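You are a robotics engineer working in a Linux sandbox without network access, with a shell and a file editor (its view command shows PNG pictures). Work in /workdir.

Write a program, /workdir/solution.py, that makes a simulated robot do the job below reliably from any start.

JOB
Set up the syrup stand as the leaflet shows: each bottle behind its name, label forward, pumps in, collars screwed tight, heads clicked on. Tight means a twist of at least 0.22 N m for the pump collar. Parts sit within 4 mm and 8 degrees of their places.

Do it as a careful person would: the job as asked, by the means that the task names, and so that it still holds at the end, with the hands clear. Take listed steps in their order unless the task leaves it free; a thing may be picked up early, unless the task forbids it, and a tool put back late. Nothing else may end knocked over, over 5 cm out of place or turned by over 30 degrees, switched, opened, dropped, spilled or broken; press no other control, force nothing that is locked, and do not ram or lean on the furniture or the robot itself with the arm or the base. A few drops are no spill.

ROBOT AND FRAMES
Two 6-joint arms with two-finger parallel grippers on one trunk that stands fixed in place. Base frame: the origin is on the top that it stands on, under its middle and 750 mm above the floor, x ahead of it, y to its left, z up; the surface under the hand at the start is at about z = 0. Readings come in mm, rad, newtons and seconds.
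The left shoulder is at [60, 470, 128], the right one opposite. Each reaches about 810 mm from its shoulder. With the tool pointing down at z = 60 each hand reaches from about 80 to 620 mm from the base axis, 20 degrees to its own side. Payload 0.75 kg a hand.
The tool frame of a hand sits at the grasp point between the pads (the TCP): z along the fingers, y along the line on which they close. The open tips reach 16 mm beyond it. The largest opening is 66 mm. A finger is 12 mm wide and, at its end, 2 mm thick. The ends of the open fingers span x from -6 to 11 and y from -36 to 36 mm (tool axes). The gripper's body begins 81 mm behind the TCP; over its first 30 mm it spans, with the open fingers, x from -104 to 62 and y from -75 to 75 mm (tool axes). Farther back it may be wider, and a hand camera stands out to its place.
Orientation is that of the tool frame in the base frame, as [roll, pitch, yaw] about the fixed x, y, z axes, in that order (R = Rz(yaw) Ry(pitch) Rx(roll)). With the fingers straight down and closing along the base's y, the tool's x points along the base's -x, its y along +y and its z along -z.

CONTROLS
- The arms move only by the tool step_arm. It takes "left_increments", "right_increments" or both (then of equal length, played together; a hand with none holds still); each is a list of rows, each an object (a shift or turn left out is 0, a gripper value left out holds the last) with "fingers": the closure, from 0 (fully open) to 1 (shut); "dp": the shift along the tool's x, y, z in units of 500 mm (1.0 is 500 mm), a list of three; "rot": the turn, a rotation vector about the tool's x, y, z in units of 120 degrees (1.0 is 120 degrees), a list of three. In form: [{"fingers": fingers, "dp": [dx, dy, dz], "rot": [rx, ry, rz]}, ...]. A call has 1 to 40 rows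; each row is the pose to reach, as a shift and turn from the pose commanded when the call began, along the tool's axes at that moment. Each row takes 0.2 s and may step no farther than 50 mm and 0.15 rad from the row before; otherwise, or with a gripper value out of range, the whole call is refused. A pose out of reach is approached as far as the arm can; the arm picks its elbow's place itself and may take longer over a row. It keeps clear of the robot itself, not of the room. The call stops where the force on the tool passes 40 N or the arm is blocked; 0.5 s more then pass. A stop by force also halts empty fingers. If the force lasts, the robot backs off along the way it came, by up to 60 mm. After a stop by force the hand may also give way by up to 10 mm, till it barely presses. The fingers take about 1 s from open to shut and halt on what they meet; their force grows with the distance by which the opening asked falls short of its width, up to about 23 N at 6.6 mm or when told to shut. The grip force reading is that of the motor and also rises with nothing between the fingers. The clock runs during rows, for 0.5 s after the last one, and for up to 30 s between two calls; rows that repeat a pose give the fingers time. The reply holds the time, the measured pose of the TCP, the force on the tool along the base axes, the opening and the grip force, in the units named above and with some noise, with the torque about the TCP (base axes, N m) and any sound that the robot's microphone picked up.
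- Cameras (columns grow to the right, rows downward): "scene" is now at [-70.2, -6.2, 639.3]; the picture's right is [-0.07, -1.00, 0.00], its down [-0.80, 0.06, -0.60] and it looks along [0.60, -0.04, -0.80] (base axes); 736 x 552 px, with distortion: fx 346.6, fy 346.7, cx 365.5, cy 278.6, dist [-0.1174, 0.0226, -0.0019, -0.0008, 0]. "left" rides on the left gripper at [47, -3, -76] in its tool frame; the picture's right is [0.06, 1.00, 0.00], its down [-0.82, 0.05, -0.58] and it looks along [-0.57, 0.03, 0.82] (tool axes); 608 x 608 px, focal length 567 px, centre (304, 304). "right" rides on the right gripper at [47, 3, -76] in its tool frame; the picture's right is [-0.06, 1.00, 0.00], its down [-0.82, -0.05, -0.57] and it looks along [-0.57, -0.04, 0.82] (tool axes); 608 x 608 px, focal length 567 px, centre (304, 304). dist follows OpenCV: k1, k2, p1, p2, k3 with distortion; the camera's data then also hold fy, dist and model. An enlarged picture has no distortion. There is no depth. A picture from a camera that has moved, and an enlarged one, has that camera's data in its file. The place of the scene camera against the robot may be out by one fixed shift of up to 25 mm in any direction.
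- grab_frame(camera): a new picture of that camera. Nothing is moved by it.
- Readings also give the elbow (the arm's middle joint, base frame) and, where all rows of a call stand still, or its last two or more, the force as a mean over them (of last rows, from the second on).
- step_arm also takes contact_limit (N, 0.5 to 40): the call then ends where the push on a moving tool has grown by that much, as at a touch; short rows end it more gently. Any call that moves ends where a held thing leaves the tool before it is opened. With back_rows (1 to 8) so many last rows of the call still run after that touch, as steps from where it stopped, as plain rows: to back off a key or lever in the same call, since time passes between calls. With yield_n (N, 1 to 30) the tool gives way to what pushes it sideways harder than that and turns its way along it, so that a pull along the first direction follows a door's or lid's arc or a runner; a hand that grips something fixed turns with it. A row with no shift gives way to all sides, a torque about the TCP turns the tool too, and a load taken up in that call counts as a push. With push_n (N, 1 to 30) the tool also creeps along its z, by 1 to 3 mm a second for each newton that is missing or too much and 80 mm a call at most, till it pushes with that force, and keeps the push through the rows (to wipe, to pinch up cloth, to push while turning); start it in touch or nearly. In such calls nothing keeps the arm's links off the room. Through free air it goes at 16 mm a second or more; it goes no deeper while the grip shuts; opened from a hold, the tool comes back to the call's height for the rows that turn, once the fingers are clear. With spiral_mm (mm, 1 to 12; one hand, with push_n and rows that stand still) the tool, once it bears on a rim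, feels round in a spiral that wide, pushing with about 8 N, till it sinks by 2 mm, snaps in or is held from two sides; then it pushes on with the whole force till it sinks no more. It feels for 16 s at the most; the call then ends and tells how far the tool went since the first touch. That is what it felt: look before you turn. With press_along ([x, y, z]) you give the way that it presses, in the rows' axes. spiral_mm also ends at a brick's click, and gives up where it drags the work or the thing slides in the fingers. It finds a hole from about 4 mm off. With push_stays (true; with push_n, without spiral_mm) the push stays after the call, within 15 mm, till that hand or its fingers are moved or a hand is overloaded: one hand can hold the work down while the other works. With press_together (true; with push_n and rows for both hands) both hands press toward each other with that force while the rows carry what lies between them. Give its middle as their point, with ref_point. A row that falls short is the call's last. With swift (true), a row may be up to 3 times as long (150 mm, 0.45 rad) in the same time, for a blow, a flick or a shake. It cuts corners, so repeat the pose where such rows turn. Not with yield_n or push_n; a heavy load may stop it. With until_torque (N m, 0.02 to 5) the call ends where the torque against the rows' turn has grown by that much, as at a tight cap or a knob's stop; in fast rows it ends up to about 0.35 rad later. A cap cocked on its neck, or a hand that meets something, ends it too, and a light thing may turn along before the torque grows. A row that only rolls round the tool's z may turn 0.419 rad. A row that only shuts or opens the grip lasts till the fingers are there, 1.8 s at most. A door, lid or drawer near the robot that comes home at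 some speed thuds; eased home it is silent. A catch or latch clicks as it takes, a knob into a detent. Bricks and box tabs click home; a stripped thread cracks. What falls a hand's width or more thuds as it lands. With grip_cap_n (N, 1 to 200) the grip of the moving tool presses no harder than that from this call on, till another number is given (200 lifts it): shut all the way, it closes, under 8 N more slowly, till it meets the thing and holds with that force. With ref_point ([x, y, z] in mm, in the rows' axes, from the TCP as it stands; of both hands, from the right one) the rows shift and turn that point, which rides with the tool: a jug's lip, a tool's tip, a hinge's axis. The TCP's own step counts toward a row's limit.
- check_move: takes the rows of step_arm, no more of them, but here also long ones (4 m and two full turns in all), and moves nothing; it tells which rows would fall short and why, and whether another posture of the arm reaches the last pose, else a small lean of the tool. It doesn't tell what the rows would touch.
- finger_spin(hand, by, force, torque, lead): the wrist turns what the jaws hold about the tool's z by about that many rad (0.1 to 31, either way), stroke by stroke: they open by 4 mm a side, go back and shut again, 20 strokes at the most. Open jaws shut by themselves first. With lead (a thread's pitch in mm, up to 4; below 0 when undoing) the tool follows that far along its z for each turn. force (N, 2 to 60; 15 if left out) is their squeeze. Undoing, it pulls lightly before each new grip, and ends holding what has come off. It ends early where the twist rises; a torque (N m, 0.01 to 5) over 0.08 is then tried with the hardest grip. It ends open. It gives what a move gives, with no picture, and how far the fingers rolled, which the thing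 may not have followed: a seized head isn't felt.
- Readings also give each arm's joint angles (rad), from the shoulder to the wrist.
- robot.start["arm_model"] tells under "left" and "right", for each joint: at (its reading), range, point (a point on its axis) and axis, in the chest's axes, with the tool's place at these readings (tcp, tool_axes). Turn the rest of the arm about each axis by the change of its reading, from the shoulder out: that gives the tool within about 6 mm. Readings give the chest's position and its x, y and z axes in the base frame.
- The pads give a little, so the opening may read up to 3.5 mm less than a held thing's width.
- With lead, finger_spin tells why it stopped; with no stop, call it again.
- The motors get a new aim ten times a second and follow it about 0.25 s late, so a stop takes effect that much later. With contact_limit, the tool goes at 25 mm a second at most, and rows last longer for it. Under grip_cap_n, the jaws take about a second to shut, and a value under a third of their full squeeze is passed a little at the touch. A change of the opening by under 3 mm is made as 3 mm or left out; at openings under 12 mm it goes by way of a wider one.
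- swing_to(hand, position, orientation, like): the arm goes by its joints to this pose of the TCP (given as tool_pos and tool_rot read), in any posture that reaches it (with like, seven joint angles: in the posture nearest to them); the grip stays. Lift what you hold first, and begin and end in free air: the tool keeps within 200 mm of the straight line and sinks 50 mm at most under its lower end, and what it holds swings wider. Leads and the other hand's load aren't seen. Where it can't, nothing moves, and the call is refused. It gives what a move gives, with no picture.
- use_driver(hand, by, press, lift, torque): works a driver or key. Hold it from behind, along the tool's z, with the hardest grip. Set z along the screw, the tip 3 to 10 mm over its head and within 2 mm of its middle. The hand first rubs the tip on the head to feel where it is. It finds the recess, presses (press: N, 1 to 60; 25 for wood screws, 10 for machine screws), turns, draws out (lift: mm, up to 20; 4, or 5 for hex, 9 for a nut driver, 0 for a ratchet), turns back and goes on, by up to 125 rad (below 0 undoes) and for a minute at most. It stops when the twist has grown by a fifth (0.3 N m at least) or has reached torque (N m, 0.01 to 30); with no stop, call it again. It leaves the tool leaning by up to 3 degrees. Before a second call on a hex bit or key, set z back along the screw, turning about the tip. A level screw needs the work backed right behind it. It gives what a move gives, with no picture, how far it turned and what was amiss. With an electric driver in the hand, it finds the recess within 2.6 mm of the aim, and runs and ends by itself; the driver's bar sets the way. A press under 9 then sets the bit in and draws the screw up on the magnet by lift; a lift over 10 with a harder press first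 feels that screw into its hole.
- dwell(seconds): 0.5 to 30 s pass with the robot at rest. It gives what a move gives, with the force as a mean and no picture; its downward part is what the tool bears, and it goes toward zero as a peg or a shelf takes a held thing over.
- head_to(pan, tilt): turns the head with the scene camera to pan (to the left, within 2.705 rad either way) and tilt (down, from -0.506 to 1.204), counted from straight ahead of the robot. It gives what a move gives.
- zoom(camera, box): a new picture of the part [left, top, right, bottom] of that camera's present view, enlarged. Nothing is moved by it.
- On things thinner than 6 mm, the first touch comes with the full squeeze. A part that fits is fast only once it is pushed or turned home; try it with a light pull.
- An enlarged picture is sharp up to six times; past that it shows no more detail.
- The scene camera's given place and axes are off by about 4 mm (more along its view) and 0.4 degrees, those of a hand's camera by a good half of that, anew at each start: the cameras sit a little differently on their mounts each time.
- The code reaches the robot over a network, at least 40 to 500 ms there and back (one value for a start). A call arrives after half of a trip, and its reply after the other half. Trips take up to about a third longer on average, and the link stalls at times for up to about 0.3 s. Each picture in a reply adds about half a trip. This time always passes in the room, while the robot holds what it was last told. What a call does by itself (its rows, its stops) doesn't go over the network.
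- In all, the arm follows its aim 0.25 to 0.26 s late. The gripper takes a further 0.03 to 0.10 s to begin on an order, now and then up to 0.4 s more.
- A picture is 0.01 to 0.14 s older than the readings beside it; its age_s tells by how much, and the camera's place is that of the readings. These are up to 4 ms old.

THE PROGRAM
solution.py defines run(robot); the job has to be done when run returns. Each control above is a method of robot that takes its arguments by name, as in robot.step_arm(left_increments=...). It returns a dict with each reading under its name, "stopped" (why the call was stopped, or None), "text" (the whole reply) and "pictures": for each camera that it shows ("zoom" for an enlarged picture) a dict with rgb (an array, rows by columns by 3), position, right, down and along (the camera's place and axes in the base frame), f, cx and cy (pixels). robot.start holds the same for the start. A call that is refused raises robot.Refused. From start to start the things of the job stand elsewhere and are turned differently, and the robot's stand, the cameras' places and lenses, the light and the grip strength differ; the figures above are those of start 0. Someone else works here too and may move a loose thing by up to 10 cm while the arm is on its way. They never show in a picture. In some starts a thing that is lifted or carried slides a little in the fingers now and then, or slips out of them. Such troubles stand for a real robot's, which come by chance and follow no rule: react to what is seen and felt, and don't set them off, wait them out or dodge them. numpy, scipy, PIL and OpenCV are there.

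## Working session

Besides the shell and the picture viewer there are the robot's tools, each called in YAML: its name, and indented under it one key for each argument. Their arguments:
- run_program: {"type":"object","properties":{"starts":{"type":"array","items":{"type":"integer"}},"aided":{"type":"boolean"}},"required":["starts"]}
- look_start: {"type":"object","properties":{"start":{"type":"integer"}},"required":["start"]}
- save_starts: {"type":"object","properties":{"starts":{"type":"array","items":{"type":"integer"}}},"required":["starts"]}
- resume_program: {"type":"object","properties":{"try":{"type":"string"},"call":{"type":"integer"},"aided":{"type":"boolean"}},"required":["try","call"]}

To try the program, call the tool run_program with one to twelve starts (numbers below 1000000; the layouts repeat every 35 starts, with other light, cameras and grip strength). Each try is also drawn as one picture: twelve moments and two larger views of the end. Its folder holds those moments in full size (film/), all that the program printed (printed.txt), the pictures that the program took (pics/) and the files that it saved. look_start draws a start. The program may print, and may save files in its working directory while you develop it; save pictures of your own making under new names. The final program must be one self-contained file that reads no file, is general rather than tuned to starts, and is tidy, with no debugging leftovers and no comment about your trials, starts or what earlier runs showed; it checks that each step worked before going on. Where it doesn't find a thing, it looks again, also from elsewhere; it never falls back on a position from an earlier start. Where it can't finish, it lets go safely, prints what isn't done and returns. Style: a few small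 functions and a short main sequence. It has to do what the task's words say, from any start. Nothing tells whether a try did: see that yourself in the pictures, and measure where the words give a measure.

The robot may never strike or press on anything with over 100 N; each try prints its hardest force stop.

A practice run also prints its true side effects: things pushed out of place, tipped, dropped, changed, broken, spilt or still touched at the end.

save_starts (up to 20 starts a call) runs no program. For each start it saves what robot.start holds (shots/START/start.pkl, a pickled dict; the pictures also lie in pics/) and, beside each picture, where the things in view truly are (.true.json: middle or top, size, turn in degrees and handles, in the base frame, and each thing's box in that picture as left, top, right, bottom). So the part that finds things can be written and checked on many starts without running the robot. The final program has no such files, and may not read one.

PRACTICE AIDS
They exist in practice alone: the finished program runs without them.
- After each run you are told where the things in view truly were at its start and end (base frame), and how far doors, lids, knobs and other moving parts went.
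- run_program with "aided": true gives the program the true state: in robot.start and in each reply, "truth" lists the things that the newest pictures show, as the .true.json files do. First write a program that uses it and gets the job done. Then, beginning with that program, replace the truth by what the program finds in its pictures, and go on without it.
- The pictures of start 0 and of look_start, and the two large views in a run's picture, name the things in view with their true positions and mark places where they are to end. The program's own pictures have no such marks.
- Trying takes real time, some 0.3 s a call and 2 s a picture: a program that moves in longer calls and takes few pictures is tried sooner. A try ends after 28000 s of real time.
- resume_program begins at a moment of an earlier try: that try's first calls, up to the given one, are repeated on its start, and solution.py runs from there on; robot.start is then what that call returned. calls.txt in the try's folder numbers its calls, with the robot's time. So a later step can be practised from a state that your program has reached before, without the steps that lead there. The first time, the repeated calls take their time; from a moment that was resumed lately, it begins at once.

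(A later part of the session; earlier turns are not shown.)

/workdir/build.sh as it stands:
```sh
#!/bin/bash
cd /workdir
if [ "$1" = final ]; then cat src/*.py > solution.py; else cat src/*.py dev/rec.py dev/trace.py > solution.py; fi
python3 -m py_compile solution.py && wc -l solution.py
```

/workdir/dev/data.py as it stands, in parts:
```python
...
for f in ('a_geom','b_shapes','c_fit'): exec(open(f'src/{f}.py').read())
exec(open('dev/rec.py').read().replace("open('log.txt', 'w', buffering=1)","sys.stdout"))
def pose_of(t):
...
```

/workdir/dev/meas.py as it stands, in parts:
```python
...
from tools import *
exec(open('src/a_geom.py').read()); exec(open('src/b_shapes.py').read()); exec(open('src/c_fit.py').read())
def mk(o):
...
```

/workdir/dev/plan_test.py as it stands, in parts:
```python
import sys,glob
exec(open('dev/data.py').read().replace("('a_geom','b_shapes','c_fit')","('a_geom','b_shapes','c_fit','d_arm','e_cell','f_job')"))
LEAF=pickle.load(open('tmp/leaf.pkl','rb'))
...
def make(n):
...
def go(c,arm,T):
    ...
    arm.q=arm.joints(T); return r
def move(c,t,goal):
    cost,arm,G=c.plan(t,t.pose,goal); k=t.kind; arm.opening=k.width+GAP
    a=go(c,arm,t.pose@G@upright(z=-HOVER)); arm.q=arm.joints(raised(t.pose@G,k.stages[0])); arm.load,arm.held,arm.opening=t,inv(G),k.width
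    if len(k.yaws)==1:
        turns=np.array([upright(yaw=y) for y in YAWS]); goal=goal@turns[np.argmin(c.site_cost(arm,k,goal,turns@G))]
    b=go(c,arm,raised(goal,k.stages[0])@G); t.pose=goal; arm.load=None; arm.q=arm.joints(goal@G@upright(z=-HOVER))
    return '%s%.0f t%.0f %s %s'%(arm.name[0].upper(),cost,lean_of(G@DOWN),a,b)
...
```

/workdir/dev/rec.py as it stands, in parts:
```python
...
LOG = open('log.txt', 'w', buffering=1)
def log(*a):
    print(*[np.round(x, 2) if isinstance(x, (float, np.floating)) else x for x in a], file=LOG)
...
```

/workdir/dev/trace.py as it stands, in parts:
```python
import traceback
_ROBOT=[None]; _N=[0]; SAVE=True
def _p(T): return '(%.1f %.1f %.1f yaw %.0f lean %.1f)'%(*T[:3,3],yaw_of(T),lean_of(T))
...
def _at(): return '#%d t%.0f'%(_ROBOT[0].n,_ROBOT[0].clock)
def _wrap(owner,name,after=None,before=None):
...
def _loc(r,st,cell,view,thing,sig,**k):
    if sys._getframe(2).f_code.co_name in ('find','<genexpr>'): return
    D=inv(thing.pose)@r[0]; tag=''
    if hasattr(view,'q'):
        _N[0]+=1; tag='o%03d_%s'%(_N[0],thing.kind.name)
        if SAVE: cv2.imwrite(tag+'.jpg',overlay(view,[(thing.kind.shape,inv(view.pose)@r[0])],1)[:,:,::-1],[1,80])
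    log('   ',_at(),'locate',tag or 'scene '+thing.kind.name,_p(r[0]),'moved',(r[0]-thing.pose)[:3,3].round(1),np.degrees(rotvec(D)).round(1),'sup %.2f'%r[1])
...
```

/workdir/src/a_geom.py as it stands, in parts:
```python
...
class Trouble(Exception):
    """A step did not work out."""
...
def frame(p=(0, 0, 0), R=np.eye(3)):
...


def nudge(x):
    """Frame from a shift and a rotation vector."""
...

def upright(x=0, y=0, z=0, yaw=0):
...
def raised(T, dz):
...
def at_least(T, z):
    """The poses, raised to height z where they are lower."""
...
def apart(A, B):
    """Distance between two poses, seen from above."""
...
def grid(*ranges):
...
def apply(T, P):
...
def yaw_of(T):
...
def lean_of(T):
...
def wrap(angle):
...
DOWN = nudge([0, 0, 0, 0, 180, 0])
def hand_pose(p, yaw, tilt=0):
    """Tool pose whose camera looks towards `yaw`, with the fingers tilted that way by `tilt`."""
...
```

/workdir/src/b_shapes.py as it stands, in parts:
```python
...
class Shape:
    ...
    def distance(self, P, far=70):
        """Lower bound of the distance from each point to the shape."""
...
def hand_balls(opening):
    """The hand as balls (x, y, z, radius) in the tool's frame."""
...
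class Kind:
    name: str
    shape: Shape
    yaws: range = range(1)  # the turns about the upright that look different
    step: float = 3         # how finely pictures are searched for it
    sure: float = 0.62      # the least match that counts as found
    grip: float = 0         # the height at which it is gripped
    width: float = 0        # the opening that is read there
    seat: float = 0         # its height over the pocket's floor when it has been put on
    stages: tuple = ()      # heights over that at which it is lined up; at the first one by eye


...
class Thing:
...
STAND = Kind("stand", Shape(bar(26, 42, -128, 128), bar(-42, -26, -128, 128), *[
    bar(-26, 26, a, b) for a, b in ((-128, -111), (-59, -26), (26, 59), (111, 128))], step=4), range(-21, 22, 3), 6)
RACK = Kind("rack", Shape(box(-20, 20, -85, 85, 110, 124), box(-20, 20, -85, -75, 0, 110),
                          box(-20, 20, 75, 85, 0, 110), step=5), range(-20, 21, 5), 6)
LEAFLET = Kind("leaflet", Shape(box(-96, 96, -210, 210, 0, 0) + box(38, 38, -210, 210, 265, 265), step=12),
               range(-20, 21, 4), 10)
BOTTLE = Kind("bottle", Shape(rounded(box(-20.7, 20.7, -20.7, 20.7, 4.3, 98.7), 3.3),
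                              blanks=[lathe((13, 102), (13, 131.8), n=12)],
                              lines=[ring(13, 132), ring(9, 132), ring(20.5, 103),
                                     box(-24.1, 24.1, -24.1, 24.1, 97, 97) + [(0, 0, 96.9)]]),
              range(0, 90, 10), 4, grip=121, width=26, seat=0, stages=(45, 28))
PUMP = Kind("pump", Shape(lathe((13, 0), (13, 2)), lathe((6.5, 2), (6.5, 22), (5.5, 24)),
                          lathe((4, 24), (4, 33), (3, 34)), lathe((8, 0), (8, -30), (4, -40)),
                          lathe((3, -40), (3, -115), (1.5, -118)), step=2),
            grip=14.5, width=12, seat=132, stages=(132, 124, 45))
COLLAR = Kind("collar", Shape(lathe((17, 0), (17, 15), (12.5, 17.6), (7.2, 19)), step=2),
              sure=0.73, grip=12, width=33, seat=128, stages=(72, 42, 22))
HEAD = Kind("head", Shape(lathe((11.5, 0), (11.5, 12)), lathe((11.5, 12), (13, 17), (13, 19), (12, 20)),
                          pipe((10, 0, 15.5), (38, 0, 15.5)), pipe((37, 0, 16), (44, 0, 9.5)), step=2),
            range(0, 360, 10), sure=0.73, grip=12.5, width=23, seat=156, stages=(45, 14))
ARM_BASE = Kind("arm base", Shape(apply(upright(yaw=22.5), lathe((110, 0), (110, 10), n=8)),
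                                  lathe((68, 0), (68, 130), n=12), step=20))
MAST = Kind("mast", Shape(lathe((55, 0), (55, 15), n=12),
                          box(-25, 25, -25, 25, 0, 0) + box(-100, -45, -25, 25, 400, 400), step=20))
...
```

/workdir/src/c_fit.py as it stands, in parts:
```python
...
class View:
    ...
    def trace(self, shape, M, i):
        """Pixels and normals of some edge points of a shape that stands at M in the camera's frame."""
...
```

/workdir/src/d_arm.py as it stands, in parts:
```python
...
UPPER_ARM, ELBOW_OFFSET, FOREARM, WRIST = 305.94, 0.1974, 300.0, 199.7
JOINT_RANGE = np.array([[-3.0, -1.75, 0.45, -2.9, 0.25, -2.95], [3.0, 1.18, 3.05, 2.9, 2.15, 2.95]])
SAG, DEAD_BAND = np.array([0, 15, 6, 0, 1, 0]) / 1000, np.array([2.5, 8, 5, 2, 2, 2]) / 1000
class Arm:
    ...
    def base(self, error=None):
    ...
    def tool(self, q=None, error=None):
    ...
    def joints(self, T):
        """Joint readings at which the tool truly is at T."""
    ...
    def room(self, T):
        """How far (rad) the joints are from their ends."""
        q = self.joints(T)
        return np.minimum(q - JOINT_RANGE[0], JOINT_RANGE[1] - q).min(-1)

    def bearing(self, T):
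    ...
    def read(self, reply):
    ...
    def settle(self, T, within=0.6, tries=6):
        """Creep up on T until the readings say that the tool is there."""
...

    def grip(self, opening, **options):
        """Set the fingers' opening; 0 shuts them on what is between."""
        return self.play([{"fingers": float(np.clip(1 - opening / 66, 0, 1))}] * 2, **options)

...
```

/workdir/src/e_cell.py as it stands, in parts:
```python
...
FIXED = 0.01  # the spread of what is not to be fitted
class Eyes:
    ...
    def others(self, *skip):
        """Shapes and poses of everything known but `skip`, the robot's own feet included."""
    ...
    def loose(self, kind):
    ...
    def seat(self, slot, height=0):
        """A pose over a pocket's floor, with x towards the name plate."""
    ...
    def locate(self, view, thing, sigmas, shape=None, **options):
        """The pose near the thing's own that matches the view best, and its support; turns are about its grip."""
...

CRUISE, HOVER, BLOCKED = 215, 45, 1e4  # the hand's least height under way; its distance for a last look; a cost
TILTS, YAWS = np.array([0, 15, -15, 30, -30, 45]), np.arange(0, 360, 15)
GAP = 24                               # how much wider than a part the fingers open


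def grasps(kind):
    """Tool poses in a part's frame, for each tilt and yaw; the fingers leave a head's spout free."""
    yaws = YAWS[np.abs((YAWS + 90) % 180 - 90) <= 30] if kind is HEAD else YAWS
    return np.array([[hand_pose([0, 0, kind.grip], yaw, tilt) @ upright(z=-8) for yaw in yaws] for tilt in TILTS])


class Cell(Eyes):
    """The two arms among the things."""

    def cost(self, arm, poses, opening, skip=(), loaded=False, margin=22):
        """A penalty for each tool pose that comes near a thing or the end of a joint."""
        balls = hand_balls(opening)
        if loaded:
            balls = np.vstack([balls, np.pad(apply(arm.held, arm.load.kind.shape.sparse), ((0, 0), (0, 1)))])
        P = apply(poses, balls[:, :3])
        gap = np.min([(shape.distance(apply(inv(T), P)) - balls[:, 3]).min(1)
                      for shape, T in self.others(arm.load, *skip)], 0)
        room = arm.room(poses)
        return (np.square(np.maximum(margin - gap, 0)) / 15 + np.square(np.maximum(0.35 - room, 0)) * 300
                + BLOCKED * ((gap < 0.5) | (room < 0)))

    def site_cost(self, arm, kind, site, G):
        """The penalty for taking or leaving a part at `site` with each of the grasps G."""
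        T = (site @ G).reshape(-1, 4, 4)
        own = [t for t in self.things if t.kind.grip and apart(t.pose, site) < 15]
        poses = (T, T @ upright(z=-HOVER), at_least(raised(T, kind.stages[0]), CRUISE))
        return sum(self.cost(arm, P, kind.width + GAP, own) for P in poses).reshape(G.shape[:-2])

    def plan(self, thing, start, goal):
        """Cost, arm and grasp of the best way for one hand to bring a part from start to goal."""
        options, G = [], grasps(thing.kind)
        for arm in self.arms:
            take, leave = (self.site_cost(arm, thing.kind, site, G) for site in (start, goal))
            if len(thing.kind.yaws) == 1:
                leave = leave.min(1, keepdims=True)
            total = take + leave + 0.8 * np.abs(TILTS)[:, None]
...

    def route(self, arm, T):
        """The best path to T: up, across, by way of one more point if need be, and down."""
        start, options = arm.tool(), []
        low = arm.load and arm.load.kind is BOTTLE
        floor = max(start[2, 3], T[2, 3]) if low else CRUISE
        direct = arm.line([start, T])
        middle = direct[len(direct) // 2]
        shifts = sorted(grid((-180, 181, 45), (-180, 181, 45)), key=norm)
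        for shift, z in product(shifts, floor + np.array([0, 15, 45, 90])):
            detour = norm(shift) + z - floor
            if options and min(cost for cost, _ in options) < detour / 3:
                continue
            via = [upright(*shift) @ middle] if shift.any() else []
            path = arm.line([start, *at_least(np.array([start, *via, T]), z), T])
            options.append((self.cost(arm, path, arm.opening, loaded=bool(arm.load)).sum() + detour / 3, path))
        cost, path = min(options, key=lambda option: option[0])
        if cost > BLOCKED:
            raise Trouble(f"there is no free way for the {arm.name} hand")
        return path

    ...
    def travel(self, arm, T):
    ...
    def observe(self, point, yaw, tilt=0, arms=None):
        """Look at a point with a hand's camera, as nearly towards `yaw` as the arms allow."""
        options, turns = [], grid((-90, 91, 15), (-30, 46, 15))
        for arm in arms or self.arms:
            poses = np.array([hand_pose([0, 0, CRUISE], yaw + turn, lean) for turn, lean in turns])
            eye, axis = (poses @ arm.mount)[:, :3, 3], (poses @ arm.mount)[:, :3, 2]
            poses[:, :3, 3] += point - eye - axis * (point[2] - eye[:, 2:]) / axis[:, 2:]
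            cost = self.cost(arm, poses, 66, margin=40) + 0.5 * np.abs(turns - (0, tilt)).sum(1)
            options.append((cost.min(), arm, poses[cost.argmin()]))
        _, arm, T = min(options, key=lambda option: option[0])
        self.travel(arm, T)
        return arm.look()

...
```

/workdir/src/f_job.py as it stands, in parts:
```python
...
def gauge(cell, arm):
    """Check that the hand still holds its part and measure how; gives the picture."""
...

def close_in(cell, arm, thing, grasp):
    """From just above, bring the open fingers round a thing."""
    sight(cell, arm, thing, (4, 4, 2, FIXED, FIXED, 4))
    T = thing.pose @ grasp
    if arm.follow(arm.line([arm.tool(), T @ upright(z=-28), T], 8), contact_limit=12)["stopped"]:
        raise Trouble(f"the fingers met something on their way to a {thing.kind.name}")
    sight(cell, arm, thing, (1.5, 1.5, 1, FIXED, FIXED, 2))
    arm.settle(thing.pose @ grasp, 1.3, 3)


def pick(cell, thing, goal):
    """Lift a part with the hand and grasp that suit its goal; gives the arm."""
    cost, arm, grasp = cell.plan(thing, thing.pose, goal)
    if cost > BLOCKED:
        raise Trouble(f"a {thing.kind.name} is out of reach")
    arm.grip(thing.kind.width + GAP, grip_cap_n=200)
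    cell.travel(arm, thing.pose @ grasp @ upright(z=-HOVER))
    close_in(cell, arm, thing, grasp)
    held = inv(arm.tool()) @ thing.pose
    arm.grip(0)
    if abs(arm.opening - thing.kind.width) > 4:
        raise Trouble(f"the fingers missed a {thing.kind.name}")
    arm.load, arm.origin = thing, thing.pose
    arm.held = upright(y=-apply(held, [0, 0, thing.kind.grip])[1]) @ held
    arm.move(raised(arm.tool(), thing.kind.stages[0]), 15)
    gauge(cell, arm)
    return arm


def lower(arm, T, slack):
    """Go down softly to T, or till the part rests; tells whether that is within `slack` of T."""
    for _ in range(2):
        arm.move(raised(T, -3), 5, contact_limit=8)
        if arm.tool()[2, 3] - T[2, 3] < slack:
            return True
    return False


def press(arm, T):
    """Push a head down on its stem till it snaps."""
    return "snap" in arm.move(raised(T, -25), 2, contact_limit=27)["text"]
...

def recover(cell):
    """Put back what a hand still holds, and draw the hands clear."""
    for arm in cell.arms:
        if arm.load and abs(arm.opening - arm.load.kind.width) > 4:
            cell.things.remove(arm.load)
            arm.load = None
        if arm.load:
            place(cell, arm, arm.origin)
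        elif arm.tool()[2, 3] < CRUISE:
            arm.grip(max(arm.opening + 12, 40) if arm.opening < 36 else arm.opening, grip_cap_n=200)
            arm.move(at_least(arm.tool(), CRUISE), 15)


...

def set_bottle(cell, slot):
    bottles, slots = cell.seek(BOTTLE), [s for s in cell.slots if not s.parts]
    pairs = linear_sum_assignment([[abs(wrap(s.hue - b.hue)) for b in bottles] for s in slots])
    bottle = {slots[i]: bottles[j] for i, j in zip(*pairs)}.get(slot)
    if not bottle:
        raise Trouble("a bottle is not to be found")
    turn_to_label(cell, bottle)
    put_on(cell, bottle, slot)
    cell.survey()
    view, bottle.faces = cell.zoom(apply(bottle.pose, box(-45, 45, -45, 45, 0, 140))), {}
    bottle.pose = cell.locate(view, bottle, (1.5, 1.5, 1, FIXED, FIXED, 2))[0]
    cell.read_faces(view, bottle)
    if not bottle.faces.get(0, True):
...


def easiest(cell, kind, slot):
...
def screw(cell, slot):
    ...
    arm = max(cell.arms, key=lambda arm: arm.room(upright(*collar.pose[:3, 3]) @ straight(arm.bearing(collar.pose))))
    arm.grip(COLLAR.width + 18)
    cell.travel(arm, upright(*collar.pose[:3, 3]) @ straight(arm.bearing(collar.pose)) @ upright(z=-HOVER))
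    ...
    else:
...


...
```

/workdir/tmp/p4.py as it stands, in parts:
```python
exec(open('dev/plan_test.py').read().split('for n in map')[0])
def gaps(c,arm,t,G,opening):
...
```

View /workdir/tmp/a.png

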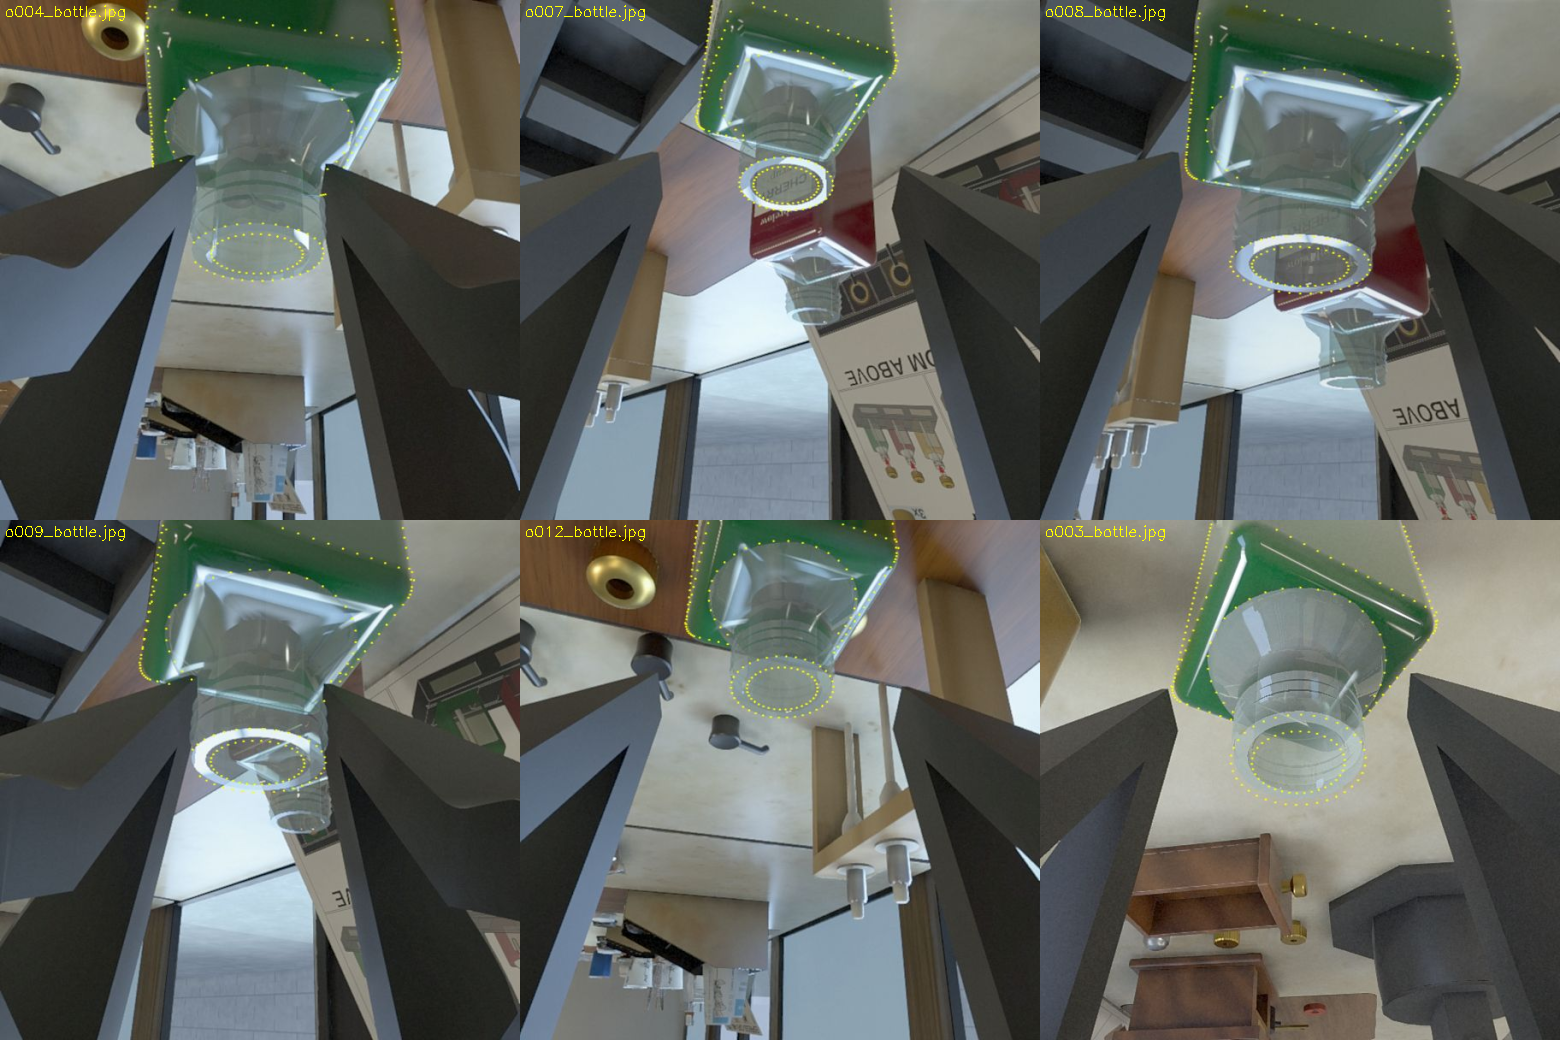

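```bash
cd /workdir; df -h . | tail -1; python3 - <<'E'
import re
def sub(f,pairs):
    s=open(f).read()
    for a,b in pairs:
        assert a in s,(f,a)
        s=s.replace(a,b)
    open(f,'w').write(s)
def between(f,a,b,new):
    s=open(f).read(); i=s.index(a); j=s.index(b,i) if b else len(s); open(f,'w').write(s[:i]+new+s[j:])

sub('src/b_shapes.py',[
("    width: float = 0        # the opening that is read there\n","    width: float = 0        # the opening that is read there\n    opening: float = 0      # the opening with which the fingers go round it\n"),
("grip=121, width=26, seat=0, stages=(45, 28))","grip=121, width=26, opening=48, seat=0, stages=(45, 30))"),
("grip=14.5, width=12, seat=132, stages=(132, 124, 45))","grip=14.5, width=12, opening=34, seat=132, stages=(132, 124))"),
("width=33, seat=128, stages=(72, 42, 22))","width=33, opening=52, seat=128, stages=(72, 44, 22))"),
("width=23, seat=156","width=23, opening=56, seat=156"),
])
sub('src/d_arm.py',[
("[[-3.0, -1.75, 0.45,","[[-3.0, -1.75, -1.0,"),
('''        """How far (rad) the joints are from their ends."""
        q = self.joints(T)
        return np.minimum(q - JOINT_RANGE[0], JOINT_RANGE[1] - q).min(-1)
''','''        """How far the joints are from their ends (rad), and the wrist from the end of its reach (100 mm)."""
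        q = self.joints(T)
        reach = (UPPER_ARM + FOREARM) * np.cos((q[..., 2] - ELBOW_OFFSET) / 2)
        return np.minimum(np.minimum(q - JOINT_RANGE[0], JOINT_RANGE[1] - q).min(-1), (600 - reach) / 100)

    def aimed(self, T, point, up=0):
        """Tool poses, shifted level till the camera sees a point that many degrees above the picture's middle."""
        camera = T @ self.mount @ nudge([0, 0, 0, up, 0, 0])
        eye, ray = camera[..., :3, 3], camera[..., :3, 2]
        return frame(point - eye - ray * (point[2] - eye[..., 2:]) / ray[..., 2:]) @ T
'''),
('''    def grip(self''','''    def creep(self, T, step=8, give=5):
        """Go on to T in short moves; the joints are soft, so falling behind by `give` in all shows a touch.

        Gives the distance that is left, and whether a snap was heard, which ends the move too."""
        way, behind = (T - self.tool())[:3, 3], 0
        for left in np.linspace(1, 0, int(norm(way) / step) + 2)[1:]:
            aim = frame(-left * way) @ T
            snapped = "snap" in self.move(aim, 10)["text"]
            behind += (aim - self.tool())[:3, 3] @ way / norm(way)
            if snapped or behind > give:
                self.move(frame(-way / norm(way) * max(behind - 4, 0)) @ self.tool(), 10)
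                break
        return (T - self.tool())[:3, 3] @ way / norm(way), snapped

    def grip(self'''),
])
between('src/e_cell.py','CRUISE, HOVER','    def route','''CRUISE, HOVER, BLOCKED = 215, 45, 1e4  # the hand's least height under way; its distance for a last look; a cost
TILTS, YAWS = np.array([0, 10, -10, 20, -20, 30, -30, 45, -45]), np.arange(0, 360, 15)


def grasps(kind):
    """Tool poses in a part's frame, by tilt and yaw: as the fingers come, as they hold, and a penalty.

    Fingers that come at a head askew push its spout aside as they shut."""
    yaws, skew = YAWS, 0 * YAWS
    if kind is HEAD:
        skew = np.tile(np.arange(-60, 61, 10), 2)
        yaws = skew + np.repeat([0, 180], 13)
    come, hold = (np.array([[hand_pose([0, 0, kind.grip], yaw, tilt) @ upright(z=-8 - abs(tilt) / 15) for yaw in row]
                            for tilt in TILTS]) for row in (yaws, yaws - skew + skew.clip(-40, 40)))
    return come, hold, 0.8 * np.abs(TILTS)[:, None] + np.maximum(np.abs(skew) - 25, 0)


class Cell(Eyes):
    """The two arms among the things."""

    def cost(self, arm, poses, opening, skip=(), loaded=False, margin=22):
        """A penalty for each tool pose that comes near a thing, the table or the end of the arm's reach."""
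        balls = hand_balls(opening)
        if loaded:
            balls = np.vstack([balls, np.pad(apply(arm.held, arm.load.kind.shape.sparse), ((0, 0), (0, 1)))])
        P = apply(poses, balls[:, :3])
        gaps = [shape.distance(apply(inv(T), P)) for shape, T in self.others(arm.load, *skip)]
        gap = (np.min(gaps + [np.where(balls[:, 3] > 15, P[..., 2], np.inf)], 0) - balls[:, 3]).min(1)
        room = arm.room(poses)
        return (np.maximum(margin - gap, 0) ** 3 / 80 + np.square(np.maximum(0.35 - room, 0)) * 500
                + BLOCKED * ((gap < -2) | (room < 0)))

    def site_cost(self, arm, kind, site, G):
        """The penalty for taking or leaving a part at `site` with each of the grasps G."""
        T = (site @ G).reshape(-1, 4, 4)
        own = [t for t in self.things if t.kind.grip and apart(t.pose, site) < 15]
        back = T @ upright(z=-HOVER)
        poses = (T, (T + back) / 2, back, raised(T, 30), raised(T, kind.stages[0]), at_least(back, 120),
                 at_least(back, 165), at_least(back, CRUISE))
        return np.max([self.cost(arm, P, kind.opening, own) for P in poses], 0).reshape(G.shape[:-2])

    def plan(self, thing, start, goal):
        """Cost, arm and grasp (as the fingers come, as they hold) for one hand to bring a part from start to goal."""
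        options, (come, hold, penalty) = [], grasps(thing.kind)
        for arm in self.arms:
            if max(apart(site, frame(arm.shoulder)) for site in (start, goal)) < 750:
                leave = self.site_cost(arm, thing.kind, goal, hold)
                if len(thing.kind.yaws) == 1:
                    leave = leave.min(1, keepdims=True)
                total = self.site_cost(arm, thing.kind, start, come) + leave + penalty
                best = np.unravel_index(total.argmin(), total.shape)
                options.append((total[best], arm, come[best], hold[best]))
        return min(options, key=lambda option: option[0], default=(2 * BLOCKED, None, None, None))

    def halfway(self, thing, goal):
        """Cost and pose of the best free place on the table for taking a part anew."""
        spots = grid((130, 431, 20), (-160, 161, 20), (10, 11))
        free = np.min([shape.distance(apply(inv(T), spots)) for shape, T in self.others(thing)], 0) > 55
        spots = sorted(spots[free], key=lambda p: max(norm(p - site[:3, 3]) for site in (thing.pose, goal)))[:9:2]
        sites = [upright(x, y, 0, yaw) for x, y, _ in spots for yaw in (180, 270, 90)[:len(thing.kind.yaws)]]
        costs = [self.plan(thing, thing.pose, site)[0] + self.plan(thing, site, goal)[0] for site in sites]
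        return (min(costs), sites[np.argmin(costs)]) if sites else (BLOCKED, None)

''')
sub('src/e_cell.py',[('''            poses = np.array([hand_pose([0, 0, CRUISE], yaw + turn, lean) for turn, lean in turns])
            eye, axis = (poses @ arm.mount)[:, :3, 3], (poses @ arm.mount)[:, :3, 2]
            poses[:, :3, 3] += point - eye - axis * (point[2] - eye[:, 2:]) / axis[:, 2:]
            cost = self.cost(arm, poses, 66, margin=40) + 0.5''','''            poses = arm.aimed(np.array([hand_pose([0, 0, CRUISE], yaw + turn, lean) for turn, lean in turns]), point)
            cost = self.cost(arm, poses, 66, margin=30) + 0.5''')])
between('src/f_job.py','def close_in','def recover','''def close_in(cell, arm, thing, grasp):
    """From just above, bring the open fingers round a thing."""
    sight(cell, arm, thing, (4, 4, 2, FIXED, FIXED, 4))
    arm.move(thing.pose @ grasp @ upright(z=-30), 10)
    if arm.creep(thing.pose @ grasp, 11)[0] > 6:
        raise Trouble(f"the fingers met something on their way to a {thing.kind.name}")
    sight(cell, arm, thing, (1.5, 1.5, 1, FIXED, FIXED, 2))
    arm.settle(thing.pose @ grasp, 1.3, 3)


def pick(cell, thing, goal):
    """Lift a part with the hand and grasp that suit its goal; gives the arm."""
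    cost, arm, come, hold = cell.plan(thing, thing.pose, goal)
    if cost > BLOCKED:
        raise Trouble(f"a {thing.kind.name} is out of reach")
    arm.grip(thing.kind.opening, grip_cap_n=200)
    cell.travel(arm, thing.pose @ come @ upright(z=-HOVER))
    close_in(cell, arm, thing, come)
    held = inv(arm.tool()) @ thing.pose @ come @ inv(hold)
    arm.grip(0)
    if abs(arm.opening - thing.kind.width) > 4:
        raise Trouble(f"the fingers missed a {thing.kind.name}")
    arm.load, arm.origin = thing, thing.pose
    arm.held = upright(y=-apply(held, [0, 0, thing.kind.grip])[1]) @ held
    arm.move(raised(arm.tool(), thing.kind.stages[0]), 15)
    gauge(cell, arm)
    return arm


def line_up(cell, arm, goal, base):
    """Bring the held part over its goal; gives the goal as the hand's camera finds it."""
    T = raised(goal, arm.load.kind.stages[0]) @ inv(arm.held)
    if base and arm.load.kind in (COLLAR, HEAD):
        aside = arm.aimed(T, apply(base.pose, [0, 0, base.kind.grip]) * [1, 1, 0] + [0, 0, 165], 22)
        T = aside if cell.cost(arm, aside[None], arm.opening, loaded=True)[0] < 60 else T
    cell.travel(arm, T)
    view = gauge(cell, arm)
    pose, support = cell.locate(view, base, (1.5, 1.5, 1, FIXED, FIXED, 0.3)) if base else (None, 0)
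    return frame((pose - base.pose)[:3, 3]) @ goal if support > 0.5 else goal


def lower(arm, goal, snaps):
    """Lower the held part till it is home; tells whether it got there."""
    over = lambda height: raised(goal, height) @ inv(arm.held)
    arm.move(over(arm.load.kind.stages[1]), 10)
    for height in arm.load.kind.stages[1:]:
        if arm.tool()[2, 3] > over(height + 8)[2, 3] and arm.creep(over(height))[0] > 5:
            return False
        arm.settle(over(height), 0.9, 4)
    left, _ = arm.creep(over(-3))
    return left < 13 and arm.creep(over(-20), 4, 17)[1] if snaps else left < 8


def place(cell, arm, goal, base=None):
    """Put the held part at `goal` and let go; `base` is the thing that it goes into or onto."""
    thing, kind = arm.load, arm.load.kind
    if len(kind.yaws) == 1:
        turns = np.array([upright(yaw=yaw) for yaw in YAWS])
        cost = cell.site_cost(arm, kind, goal, turns @ inv(arm.held))
        goal = goal @ turns[np.argmin(cost + 0.03 * np.abs(wrap(YAWS + yaw_of(goal) - yaw_of(thing.pose))))]
    for _ in range(3):
        aim = line_up(cell, arm, goal, base)
        if lower(arm, aim, base and kind is HEAD):
            thing.pose, arm.load = aim, None
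            arm.grip(kind.opening)
            return arm.move(arm.tool() @ upright(z=-HOVER), 15)
        arm.move(at_least(arm.tool(), (raised(aim, kind.stages[0]) @ inv(arm.held))[2, 3]), 10)
    raise Trouble(f"a {kind.name} does not go home")


def ease(cell, thing, goal, direct):
    """Set a part down elsewhere first if that makes its way much easier than `direct`."""
    if direct > 90:
        cost, site = cell.halfway(thing, goal)
        if cost + 50 < direct:
            place(cell, pick(cell, thing, site), site)


def put_on(cell, thing, slot):
    """Bring a part to its place in a slot and check that it sits there."""
    goal = cell.seat(slot, thing.kind.seat)
    if thing.kind is not PUMP:
        ease(cell, thing, goal, cell.plan(thing, thing.pose, goal)[0])
    arm = pick(cell, thing, goal)
    place(cell, arm, goal, slot.parts[-1] if slot.parts else cell.stand)
    sight(cell, arm, thing, (1.5, 1.5, 2.5, 1, 1, 3))
    if abs(thing.pose[2, 3] - goal[2, 3]) > 4 or apart(thing.pose, goal) > 5:
        raise Trouble(f"a {thing.kind.name} does not sit right")
    slot.parts.append(thing)


''')
sub('src/f_job.py',[("COLLAR.width + 18","COLLAR.opening"),
('''def set_bottle''','''def make_room(cell, slot):
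    """Move out the small parts that will be hemmed in once a bottle stands in this slot."""
    for thing in cell.loose(COLLAR) + cell.loose(HEAD):
        if apart(thing.pose, cell.seat(slot)) < 150:
            goal = cell.seat(cell.slots[1], thing.kind.seat)
            now = cell.plan(thing, thing.pose, goal)[0]
            cell.things.append(Thing(BOTTLE, cell.seat(slot)))
            later = cell.plan(thing, thing.pose, goal)[0]
            cell.things.pop()
            if later > now + 60:
                ease(cell, thing, goal, later)


def set_bottle'''),
("    bottles, slots = cell.seek","    make_room(cell, slot)\n    bottles, slots = cell.seek"),
])
s=open('dev/trace.py').read()
s=re.sub(r"_wrap\(_G,'lower'.*\n_wrap\(_G,'press'.*\n","_wrap(Arm,'creep',lambda r,st,arm,T,*a:log('    ',_at(),'creep',_ROBOT[0].n-st,'left %.1f'%r[0],'SNAP' if r[1] else '','off',(arm.tool()-T)[:3,3].round(1),_ROBOT[0].last[arm.name+'_ft_force']),lambda *a:_ROBOT[0].n)\n_wrap(_G,'lower',lambda r,st,arm,*a:r or log('   ',_at(),'LOWER FAILED'))\n",s)
s=s.replace("        if SAVE: cv2","        if DATA: pickle.dump(dict(png=cv2.imencode('.png',view.rgb)[1],f=view.f,centre=view.centre,cam=view.pose,fingers=[T for _,T in view.fingers],blockers=[(next((k.name for k in _KINDS if k.shape is s),None),T) for s,T in view.blockers],prior=thing.pose,pose=r[0],sig=sig,who=sys._getframe(2).f_code.co_name),open(tag+'.pkl','wb'))\n        if SAVE: cv2").replace("SAVE=True","SAVE=True; DATA=True; _KINDS=[STAND,RACK,LEAFLET,BOTTLE,PUMP,COLLAR,HEAD,ARM_BASE,MAST]")
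open('dev/trace.py','w').write(s)
sub('dev/rec.py',[("            extra =","            if 'left_tool_pos' in r:\n                for h in ('left','right'):\n                    if h+'_increments' in kw: print(s.n,name,h,len(kw[h+'_increments']),r[h+'_tool_pos'],r[h+'_ft_force'],r[h+'_moment'],r[h+'_opening'],r[h+'_gripper_force'],r['stopped'] or '',file=CALLS)\n            extra ="),("def log(","CALLS = open('moves.txt', 'w', buffering=1)\ndef log(")])
sub('dev/data.py',[(""".replace("open('log.txt', 'w', buffering=1)","sys.stdout")""",""".replace("open('log.txt', 'w', buffering=1)","sys.stdout").replace("open('moves.txt', 'w', buffering=1)","None")""")])
between('dev/plan_test.py','def move',None,'''def pick(c,t,goal):
    cost,arm,G,H=c.plan(t,t.pose,goal); k=t.kind
    if cost>BLOCKED: raise Trouble('reach')
    arm.opening=k.opening
    a=go(c,arm,t.pose@G@upright(z=-HOVER)); arm.q=arm.joints(raised(t.pose@G,k.stages[0])); arm.load,arm.held,arm.opening=t,inv(H),k.width
    gap=22-(80*c.site_cost(arm,k,t.pose,G[None])[0])**(1/3)
    OUT.append('%s%.0f t%.0f g%.0f%s %s'%(arm.name[0].upper(),cost,lean_of(G@DOWN),gap,'' if np.allclose(G,H) else ' skew',a)); return arm
def place(c,arm,goal,base=None):
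    t=arm.load; k=t.kind; G=inv(arm.held)
    if len(k.yaws)==1:
        turns=np.array([upright(yaw=y) for y in YAWS]); goal=goal@turns[np.argmin(c.site_cost(arm,k,goal,turns@G))]
    b=go(c,arm,raised(goal,k.stages[0])@G); t.pose=goal; arm.load=None; arm.q=arm.joints(goal@G@upright(z=-HOVER))
    OUT.append(b+(' |' if base else ' @%s %.0f,%.0f;'%(k.name,*goal[:2,3])))
def sight(*a): pass
for n in map(int,sys.argv[1:]):
    c=make(n); t0=time.time(); print('layout',n,'stand',c.stand.pose[1,3])
    for k in (BOTTLE,PUMP,COLLAR,HEAD):
        OUT=[]
        for i,slot in (list(enumerate(c.slots)) if k is BOTTLE else list(enumerate(c.slots))[::-1]):
            try:
                if k is BOTTLE: make_room(c,slot)
                put_on(c,c.loose(k)[-1] if k is BOTTLE else easiest(c,k,slot),slot)
            except Trouble as e: OUT.append('FAIL %s |'%e)
        print('  ',k.name,' '.join(OUT),'%.0fs'%(time.time()-t0))
''')
E
./build.sh; (timeout 500 python3 dev/plan_test.py 0 15 22 > tmp/p_a.txt 2>&1 &  timeout 500 python3 dev/plan_test.py 31 10 3 > tmp/p_b.txt 2>&1; wait); cat tmp/p_a.txt tmp/p_b.txt
```

```text
/dev/vda        252G  2.3G   79G   3% /
1137 solution.py
layout 0 stand -80.0
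   bottle R16 t20 g22 0/24 0/13 | L17 t20 g22 0/18 3/20 | L8 t10 g22 2/22 0/12 | 6s
   pump R63 t20 g7 14/40 197/37 | R54 t10 g7 0/37 18/26 | R47 t0 g7 0/32 2/26 | 13s
   collar R8 t10 g22 0/39 0/26 | R0 t0 g22 0/18 0/17 | R1 t0 g18 0/32 0/14 | 21s
   head R15 t10 g22 0/47 16/26 | R0 t0 g22 4/51 0/23 | R93 t45 g10 skew 2/37 23/30 | 56s
layout 15 stand -30.0
   bottle R23 t10 g12 21/46 15/21 @collar 370,-40; R91 t30 g6 4/34 289/52 @head 130,-100; L24 t30 g22 10/24 0/14 | L24 t30 g21 3/34 153/40 | L0 t0 g22 6/61 0/12 | 53s
   pump R70 t30 g7 126/25 34/29 | R61 t20 g7 16/40 164/31 | R49 t0 g7 0/36 18/45 | 62s
   collar R18 t20 g22 0/42 4/32 | R5 t0 g16 2/40 3/17 | R18 t20 g17 1/45 0/15 | 66s
   head L16 t20 g22 0/32 13/27 | R2 t0 g22 0/47 6/62 | R39 t45 g17 7/43 1/26 | 68s
layout 22 stand -80.0
   bottle R24 t30 g22 0/28 0/15 | L17 t20 g22 0/23 3/12 | L8 t10 g22 2/25 0/11 | 2s
   pump R63 t20 g7 15/37 194/37 | R54 t10 g7 0/37 18/26 | R47 t0 g7 0/32 2/24 | 6s
   collar R8 t10 g22 0/43 0/27 | R0 t0 g20 0/33 0/17 | R32 t20 g11 0/57 0/15 | 8s
   head R32 t10 g12 21/36 30/24 | R10 t10 g17 9/22 0/26 | R148 t45 g8 skew 0/21 138/26 @head 150,-160; R15 t0 g13 218/57 2/27 | 23s
layout 31 stand -80.0
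   bottle R24 t30 g22 42/24 0/14 | L17 t20 g22 10/21 3/12 | L8 t10 g22 1/18 0/12 | 10s
   pump R63 t20 g7 15/39 201/37 | R54 t10 g7 0/37 18/26 | R47 t0 g7 0/32 2/12 | 16s
   collar R8 t10 g22 0/30 0/21 | R0 t0 g22 0/40 0/17 | R0 t0 g20 0/52 0/16 | 27s
   head R15 t10 g22 0/27 16/25 | R0 t0 g22 4/37 0/60 | R126 t45 g6 skew 140/45 191/32 | 59s
layout 10 stand -80.0
   bottle R7 t0 g14 12/20 0/12 | L18 t20 g22 1/19 3/12 | L8 t10 g22 2/23 0/26 | 8s
   pump R63 t20 g7 13/41 201/38 | R54 t10 g7 0/37 18/26 | R47 t0 g7 0/32 3/34 | 15s
   collar R8 t10 g22 0/42 0/37 | R0 t0 g22 0/36 0/17 | R11 t10 g16 15/40 3/14 | 27s
   head R15 t10 g20 0/26 15/24 | R9 t10 g17 7/34 1/56 | R87 t45 g8 15/27 38/26 | 32s
layout 3 stand -30.0
   bottle L24 t30 g22 0/20 0/13 | L10 t10 g22 0/17 0/10 | L0 t0 g22 2/26 0/39 | 6s
   pump R70 t30 g7 0/22 34/29 | R61 t20 g7 16/40 164/31 | R49 t0 g7 0/36 16/40 | 12s
   collar R18 t20 g22 0/32 4/28 | R2 t0 g22 0/43 4/24 | R62 t45 g9 47/24 30/33 | 22s
   head R27 t30 g20 0/20 5/30 | R2 t0 g22 0/36 6/56 | R8 t10 g22 2/21 0/39 | 25s
```

```bash
cd /workdir; python3 - <<'E'
s=open('src/e_cell.py').read()
s=s.replace('''        low = arm.load and arm.load.kind is BOTTLE
        floor = max(start[2, 3], T[2, 3]) if low else CRUISE
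''','''        floor = max(start[2, 3], T[2, 3]) if arm.load else CRUISE
''').replace("np.array([0, 15, 45, 90])","np.array([0, 15, 45, 90, 150])")
open('src/e_cell.py','w').write(s)
E
cat > dev/ed.py <<'E'
import re
def sub(f,pairs):
    s=open(f).read()
    for a,b in pairs:
        assert a in s,(f,a)
        s=s.replace(a,b)
    open(f,'w').write(s)
def between(f,a,b,new):
    s=open(f).read(); i=s.index(a); j=s.index(b,i) if b else len(s); open(f,'w').write(s[:i]+new+s[j:])
E
./build.sh
```

```text
1136 solution.py
```

run_program:
  starts: [1,3,22]

```text
start 1: the program ran to its end; ended at 1313 s after 731 calls; force stops 0; side effects: none; picture: runs/022_start1/film.png
truly, at the start (base frame, mm): vanilla syrup middle [282.0, 110.0, 66.0], turned 2.0 degrees; dip pump middle [383.0, -255.0, 82.0], turned -90.0 degrees; cherry syrup middle [377.0, 47.0, 66.0], turned -68.0 degrees; dip pump middle [383.0, -310.0, 82.0], turned -90.0 degrees; mint syrup middle [158.0, 91.0, 66.0], turned -122.0 degrees; dip pump middle [383.0, -365.0, 82.0], turned -90.0 degrees; pump collar middle [105.0, -229.0, 10.0], turned -65.0 degrees; pump head middle [152.0, -358.0, 10.0], turned 29.0 degrees; pump collar middle [166.0, -209.0, 10.0], turned -105.0 degrees; pump head middle [214.0, -353.0, 10.0], turned -7.0 degrees; pump collar middle [290.0, -267.0, 10.0], turned 77.0 degrees; pump head middle [300.0, -363.0, 10.0], turned -13.0 degrees; mill case middle [313.0, 610.0, 53.0], turned -90.0 degrees; thumb nut middle [263.0, 470.0, 9.0], turned -90.0 degrees; domed thumb nut middle [333.0, 470.0, 10.0], turned -90.0 degrees; thumb nut middle [198.0, 470.0, 9.0], turned -90.0 degrees
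truly, at the end (base frame, mm): vanilla syrup middle [263.0, 5.0, 76.0], turned -91.0 degrees; dip pump middle [263.0, 6.0, 100.0], turned -42.0 degrees; cherry syrup middle [263.0, -79.0, 76.0], turned -90.0 degrees; dip pump middle [263.0, -164.0, 100.0], turned -62.0 degrees; mint syrup middle [263.0, -164.0, 76.0], turned -90.0 degrees; dip pump middle [263.0, -79.0, 100.0], turned -107.0 degrees; pump collar middle [263.0, 5.0, 140.0], turned -62.0 degrees; pump head middle [246.0, -79.0, 176.0], turned -90.0 degrees; pump collar middle [263.0, -79.0, 140.0], turned -143.0 degrees; pump head middle [246.0, 6.0, 176.0], turned -90.0 degrees; pump collar middle [263.0, -164.0, 140.0], turned 62.0 degrees; pump head middle [247.0, -164.0, 177.0], turned -91.0 degrees; mill case middle [313.0, 610.0, 53.0], turned -90.0 degrees; domed thumb nut middle [333.0, 470.0, 10.0], turned -90.0 degrees; thumb nut middle [263.0, 470.0, 9.0], turned -90.0 degrees; crank middle [391.0, 401.0, 19.0], turned -93.0 degrees
Note: a pump does not go home.

start 3: the program ran to its end; ended at 1083 s after 662 calls; force stops 0; side effects: none; picture: runs/022_start3/film.png
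truly, at the start (base frame, mm): vanilla syrup middle [218.0, 273.0, 66.0], turned 101.0 degrees; dip pump middle [383.0, -205.0, 82.0], turned -90.0 degrees; cherry syrup middle [374.0, 74.0, 66.0], turned -101.0 degrees; dip pump middle [383.0, -260.0, 82.0], turned -90.0 degrees; mint syrup middle [291.0, 154.0, 66.0], turned -67.0 degrees; dip pump middle [383.0, -315.0, 82.0], turned -90.0 degrees; pump collar middle [104.0, -187.0, 10.0], turned -100.0 degrees; pump head middle [149.0, -309.0, 10.0], turned 17.0 degrees; pump collar middle [208.0, -220.0, 10.0], turned -61.0 degrees; pump head middle [234.0, -296.0, 10.0], turned 20.0 degrees; pump collar middle [325.0, -208.0, 10.0], turned 145.0 degrees; pump head middle [307.0, -362.0, 10.0], turned 66.0 degrees; crank middle [391.0, 451.0, 19.0], turned -93.0 degrees; domed thumb nut middle [333.0, 520.0, 10.0], turned -90.0 degrees; thumb nut middle [263.0, 520.0, 9.0], turned -90.0 degrees; grounds drawer middle [248.0, 409.0, 21.0], turned -86.0 degrees
truly, at the end (base frame, mm): vanilla syrup middle [263.0, 55.0, 76.0], turned -93.0 degrees; dip pump middle [263.0, -116.0, 100.0], turned -92.0 degrees; cherry syrup middle [263.0, -30.0, 76.0], turned -93.0 degrees; dip pump middle [263.0, -30.0, 100.0], turned -92.0 degrees; mint syrup middle [263.0, -115.0, 76.0], turned -92.0 degrees; dip pump middle [263.0, 55.0, 100.0], turned -46.0 degrees; pump collar middle [263.0, -30.0, 140.0], turned -113.0 degrees; pump head middle [149.0, -309.0, 10.0], turned 17.0 degrees; pump collar middle [263.0, 55.0, 140.0], turned -103.0 degrees; pump head middle [234.0, -296.0, 10.0], turned 20.0 degrees; pump collar middle [263.0, -115.0, 140.0], turned 133.0 degrees; pump head middle [307.0, -362.0, 10.0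], turned 66.0 degrees; domed thumb nut middle [333.0, 520.0, 10.0], turned -90.0 degrees; thumb nut middle [263.0, 520.0, 9.0], turned -90.0 degrees; crank middle [391.0, 451.0, 19.0], turned -93.0 degrees; mill case middle [313.0, 660.0, 53.0], turned -90.0 degrees
Note: a bottle does not go home.
Note: the fingers met something on their way to a head.
Note: the fingers met something on their way to a head.
Note: the fingers met something on their way to a head.
Note: the fingers met something on their way to a head.
Note: the fingers met something on their way to a head.
Stopped: the fingers met something on their way to a head. Not done: [['head on'], ['head on'], ['head on']]

start 22: the program ran to its end; ended at 1714 s after 970 calls; force stops 1, the hardest at 66 N; side effects: none; picture: runs/022_start22/film.png
truly, at the start (base frame, mm): vanilla syrup middle [343.0, 176.0, 66.0], turned -123.0 degrees; dip pump middle [383.0, -255.0, 82.0], turned -90.0 degrees; cherry syrup middle [391.0, 92.0, 66.0], turned -83.0 degrees; dip pump middle [383.0, -310.0, 82.0], turned -90.0 degrees; mint syrup middle [151.0, 129.0, 66.0], turned -73.0 degrees; dip pump middle [383.0, -365.0, 82.0], turned -90.0 degrees; pump collar middle [102.0, -218.0, 10.0], turned -121.0 degrees; pump head middle [180.0, -391.0, 10.0], turned -29.0 degrees; pump collar middle [251.0, -275.0, 10.0], turned -95.0 degrees; pump head middle [274.0, -356.0, 10.0], turned -3.0 degrees; pump collar middle [315.0, -289.0, 10.0], turned -84.0 degrees; pump head middle [338.0, -380.0, 10.0], turned -6.0 degrees; crank middle [391.0, 401.0, 19.0], turned -93.0 degrees; domed thumb nut middle [333.0, 470.0, 10.0], turned -90.0 degrees; mill case middle [313.0, 610.0, 53.0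], turned -90.0 degrees; mill leaflet middle [567.0, 610.0, 133.0], turned -90.0 degrees
truly, at the end (base frame, mm): vanilla syrup middle [143.0, 10.0, 25.0], turned -99.0 degrees; dip pump middle [263.0, -165.0, 100.0], turned -91.0 degrees; cherry syrup middle [263.0, -80.0, 76.0], turned -93.0 degrees; dip pump middle [263.0, -80.0, 100.0], turned -97.0 degrees; mint syrup middle [263.0, -165.0, 76.0], turned -93.0 degrees; dip pump middle [119.0, 13.0, 25.0], turned -99.0 degrees; pump collar middle [79.0, 19.0, 25.0], turned -99.0 degrees; pump head middle [180.0, -391.0, 10.0], turned -29.0 degrees; pump collar middle [263.0, -80.0, 140.0], turned -165.0 degrees; pump head middle [277.0, -356.0, 10.0], turned 0.0 degrees; pump collar middle [263.0, -165.0, 140.0], turned -93.0 degrees; pump head middle [338.0, -380.0, 10.0], turned -6.0 degrees; mill case middle [313.0, 610.0, 53.0], turned -90.0 degrees; domed thumb nut middle [333.0, 470.0, 10.0], turned -90.0 degrees; thumb nut middle [263.0, 470.0, 9.0], turned -90.0 degrees; thumb nut middle [198.0, 470.0, 9.0], turned -90.0 degrees
Note: a collar does not go home.
Note: a head does not go home.
Note: a head does not go home.
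Note: a head does not go home.
Note: a head does not go home.
Note: a head does not go home.
Stopped: a head does not go home. Not done: [['head on'], ['head on'], ['head on']]
```

```bash
cd /workdir; L=runs/022_start22/log.txt; grep -n "==\|!!\|step_arm\|FAILED" $L | cut -c1-220 | head -70
```

```text
35:== #37 t131 set_bottle -85
53:== #67 t178 set_bottle 0
68:    #91 t216 LOWER FAILED
74:    #100 t228 LOWER FAILED
83:== #120 t255 set_bottle 85
101:== #151 t308 set_pump 85
115:    #182 t355 LOWER FAILED
121:    #201 t381 LOWER FAILED
128:== #229 t419 set_pump 0
143:== #266 t474 set_pump -85
158:== #302 t527 set_collar 85
174:    #327 t570 LOWER FAILED
182:    #343 t591 LOWER FAILED
191:== #364 t618 set_collar 0
207:    #390 t662 LOWER FAILED
215:    #406 t683 LOWER FAILED
223:    #421 t703 LOWER FAILED
224:!! recover #422 t706 a collar does not go home
247:== #474 t785 set_collar -85
264:== #505 t839 screw 85
281:      [533 step_arm t=904] stopped in row 7 (left hand): the torque grew by the amount asked  
292:== #545 t917 screw 0
309:      [577 step_arm t=980] stopped in row 11 (right hand): the torque grew by the amount asked  
318:== #587 t991 screw -85
335:      [615 step_arm t=1047] stopped in row 9 (right hand): the torque grew by the amount asked  
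347:== #631 t1064 set_head 85
362:    #660 t1126 LOWER FAILED
367:    #666 t1136 LOWER FAILED
374:    #681 t1155 LOWER FAILED
375:!! recover #682 t1158 a head does not go home
380:      [693 step_arm t=1186] stopped in row 1 (right hand): the force on the tool passed its limit at 66 N (the readings are from after the stop)  
395:    #724 t1252 LOWER FAILED
402:    #738 t1272 LOWER FAILED
409:    #752 t1291 LOWER FAILED
410:!! recover #753 t1294 a head does not go home
429:    #793 t1376 LOWER FAILED
436:    #807 t1394 LOWER FAILED
443:    #822 t1415 LOWER FAILED
444:!! recover #823 t1418 a head does not go home
463:    #862 t1500 LOWER FAILED
470:    #876 t1520 LOWER FAILED
477:    #892 t1542 LOWER FAILED
478:!! recover #893 t1545 a head does not go home
497:    #934 t1639 LOWER FAILED
504:    #946 t1657 LOWER FAILED
511:    #959 t1676 LOWER FAILED
512:!! recover #960 t1679 a head does not go home
```

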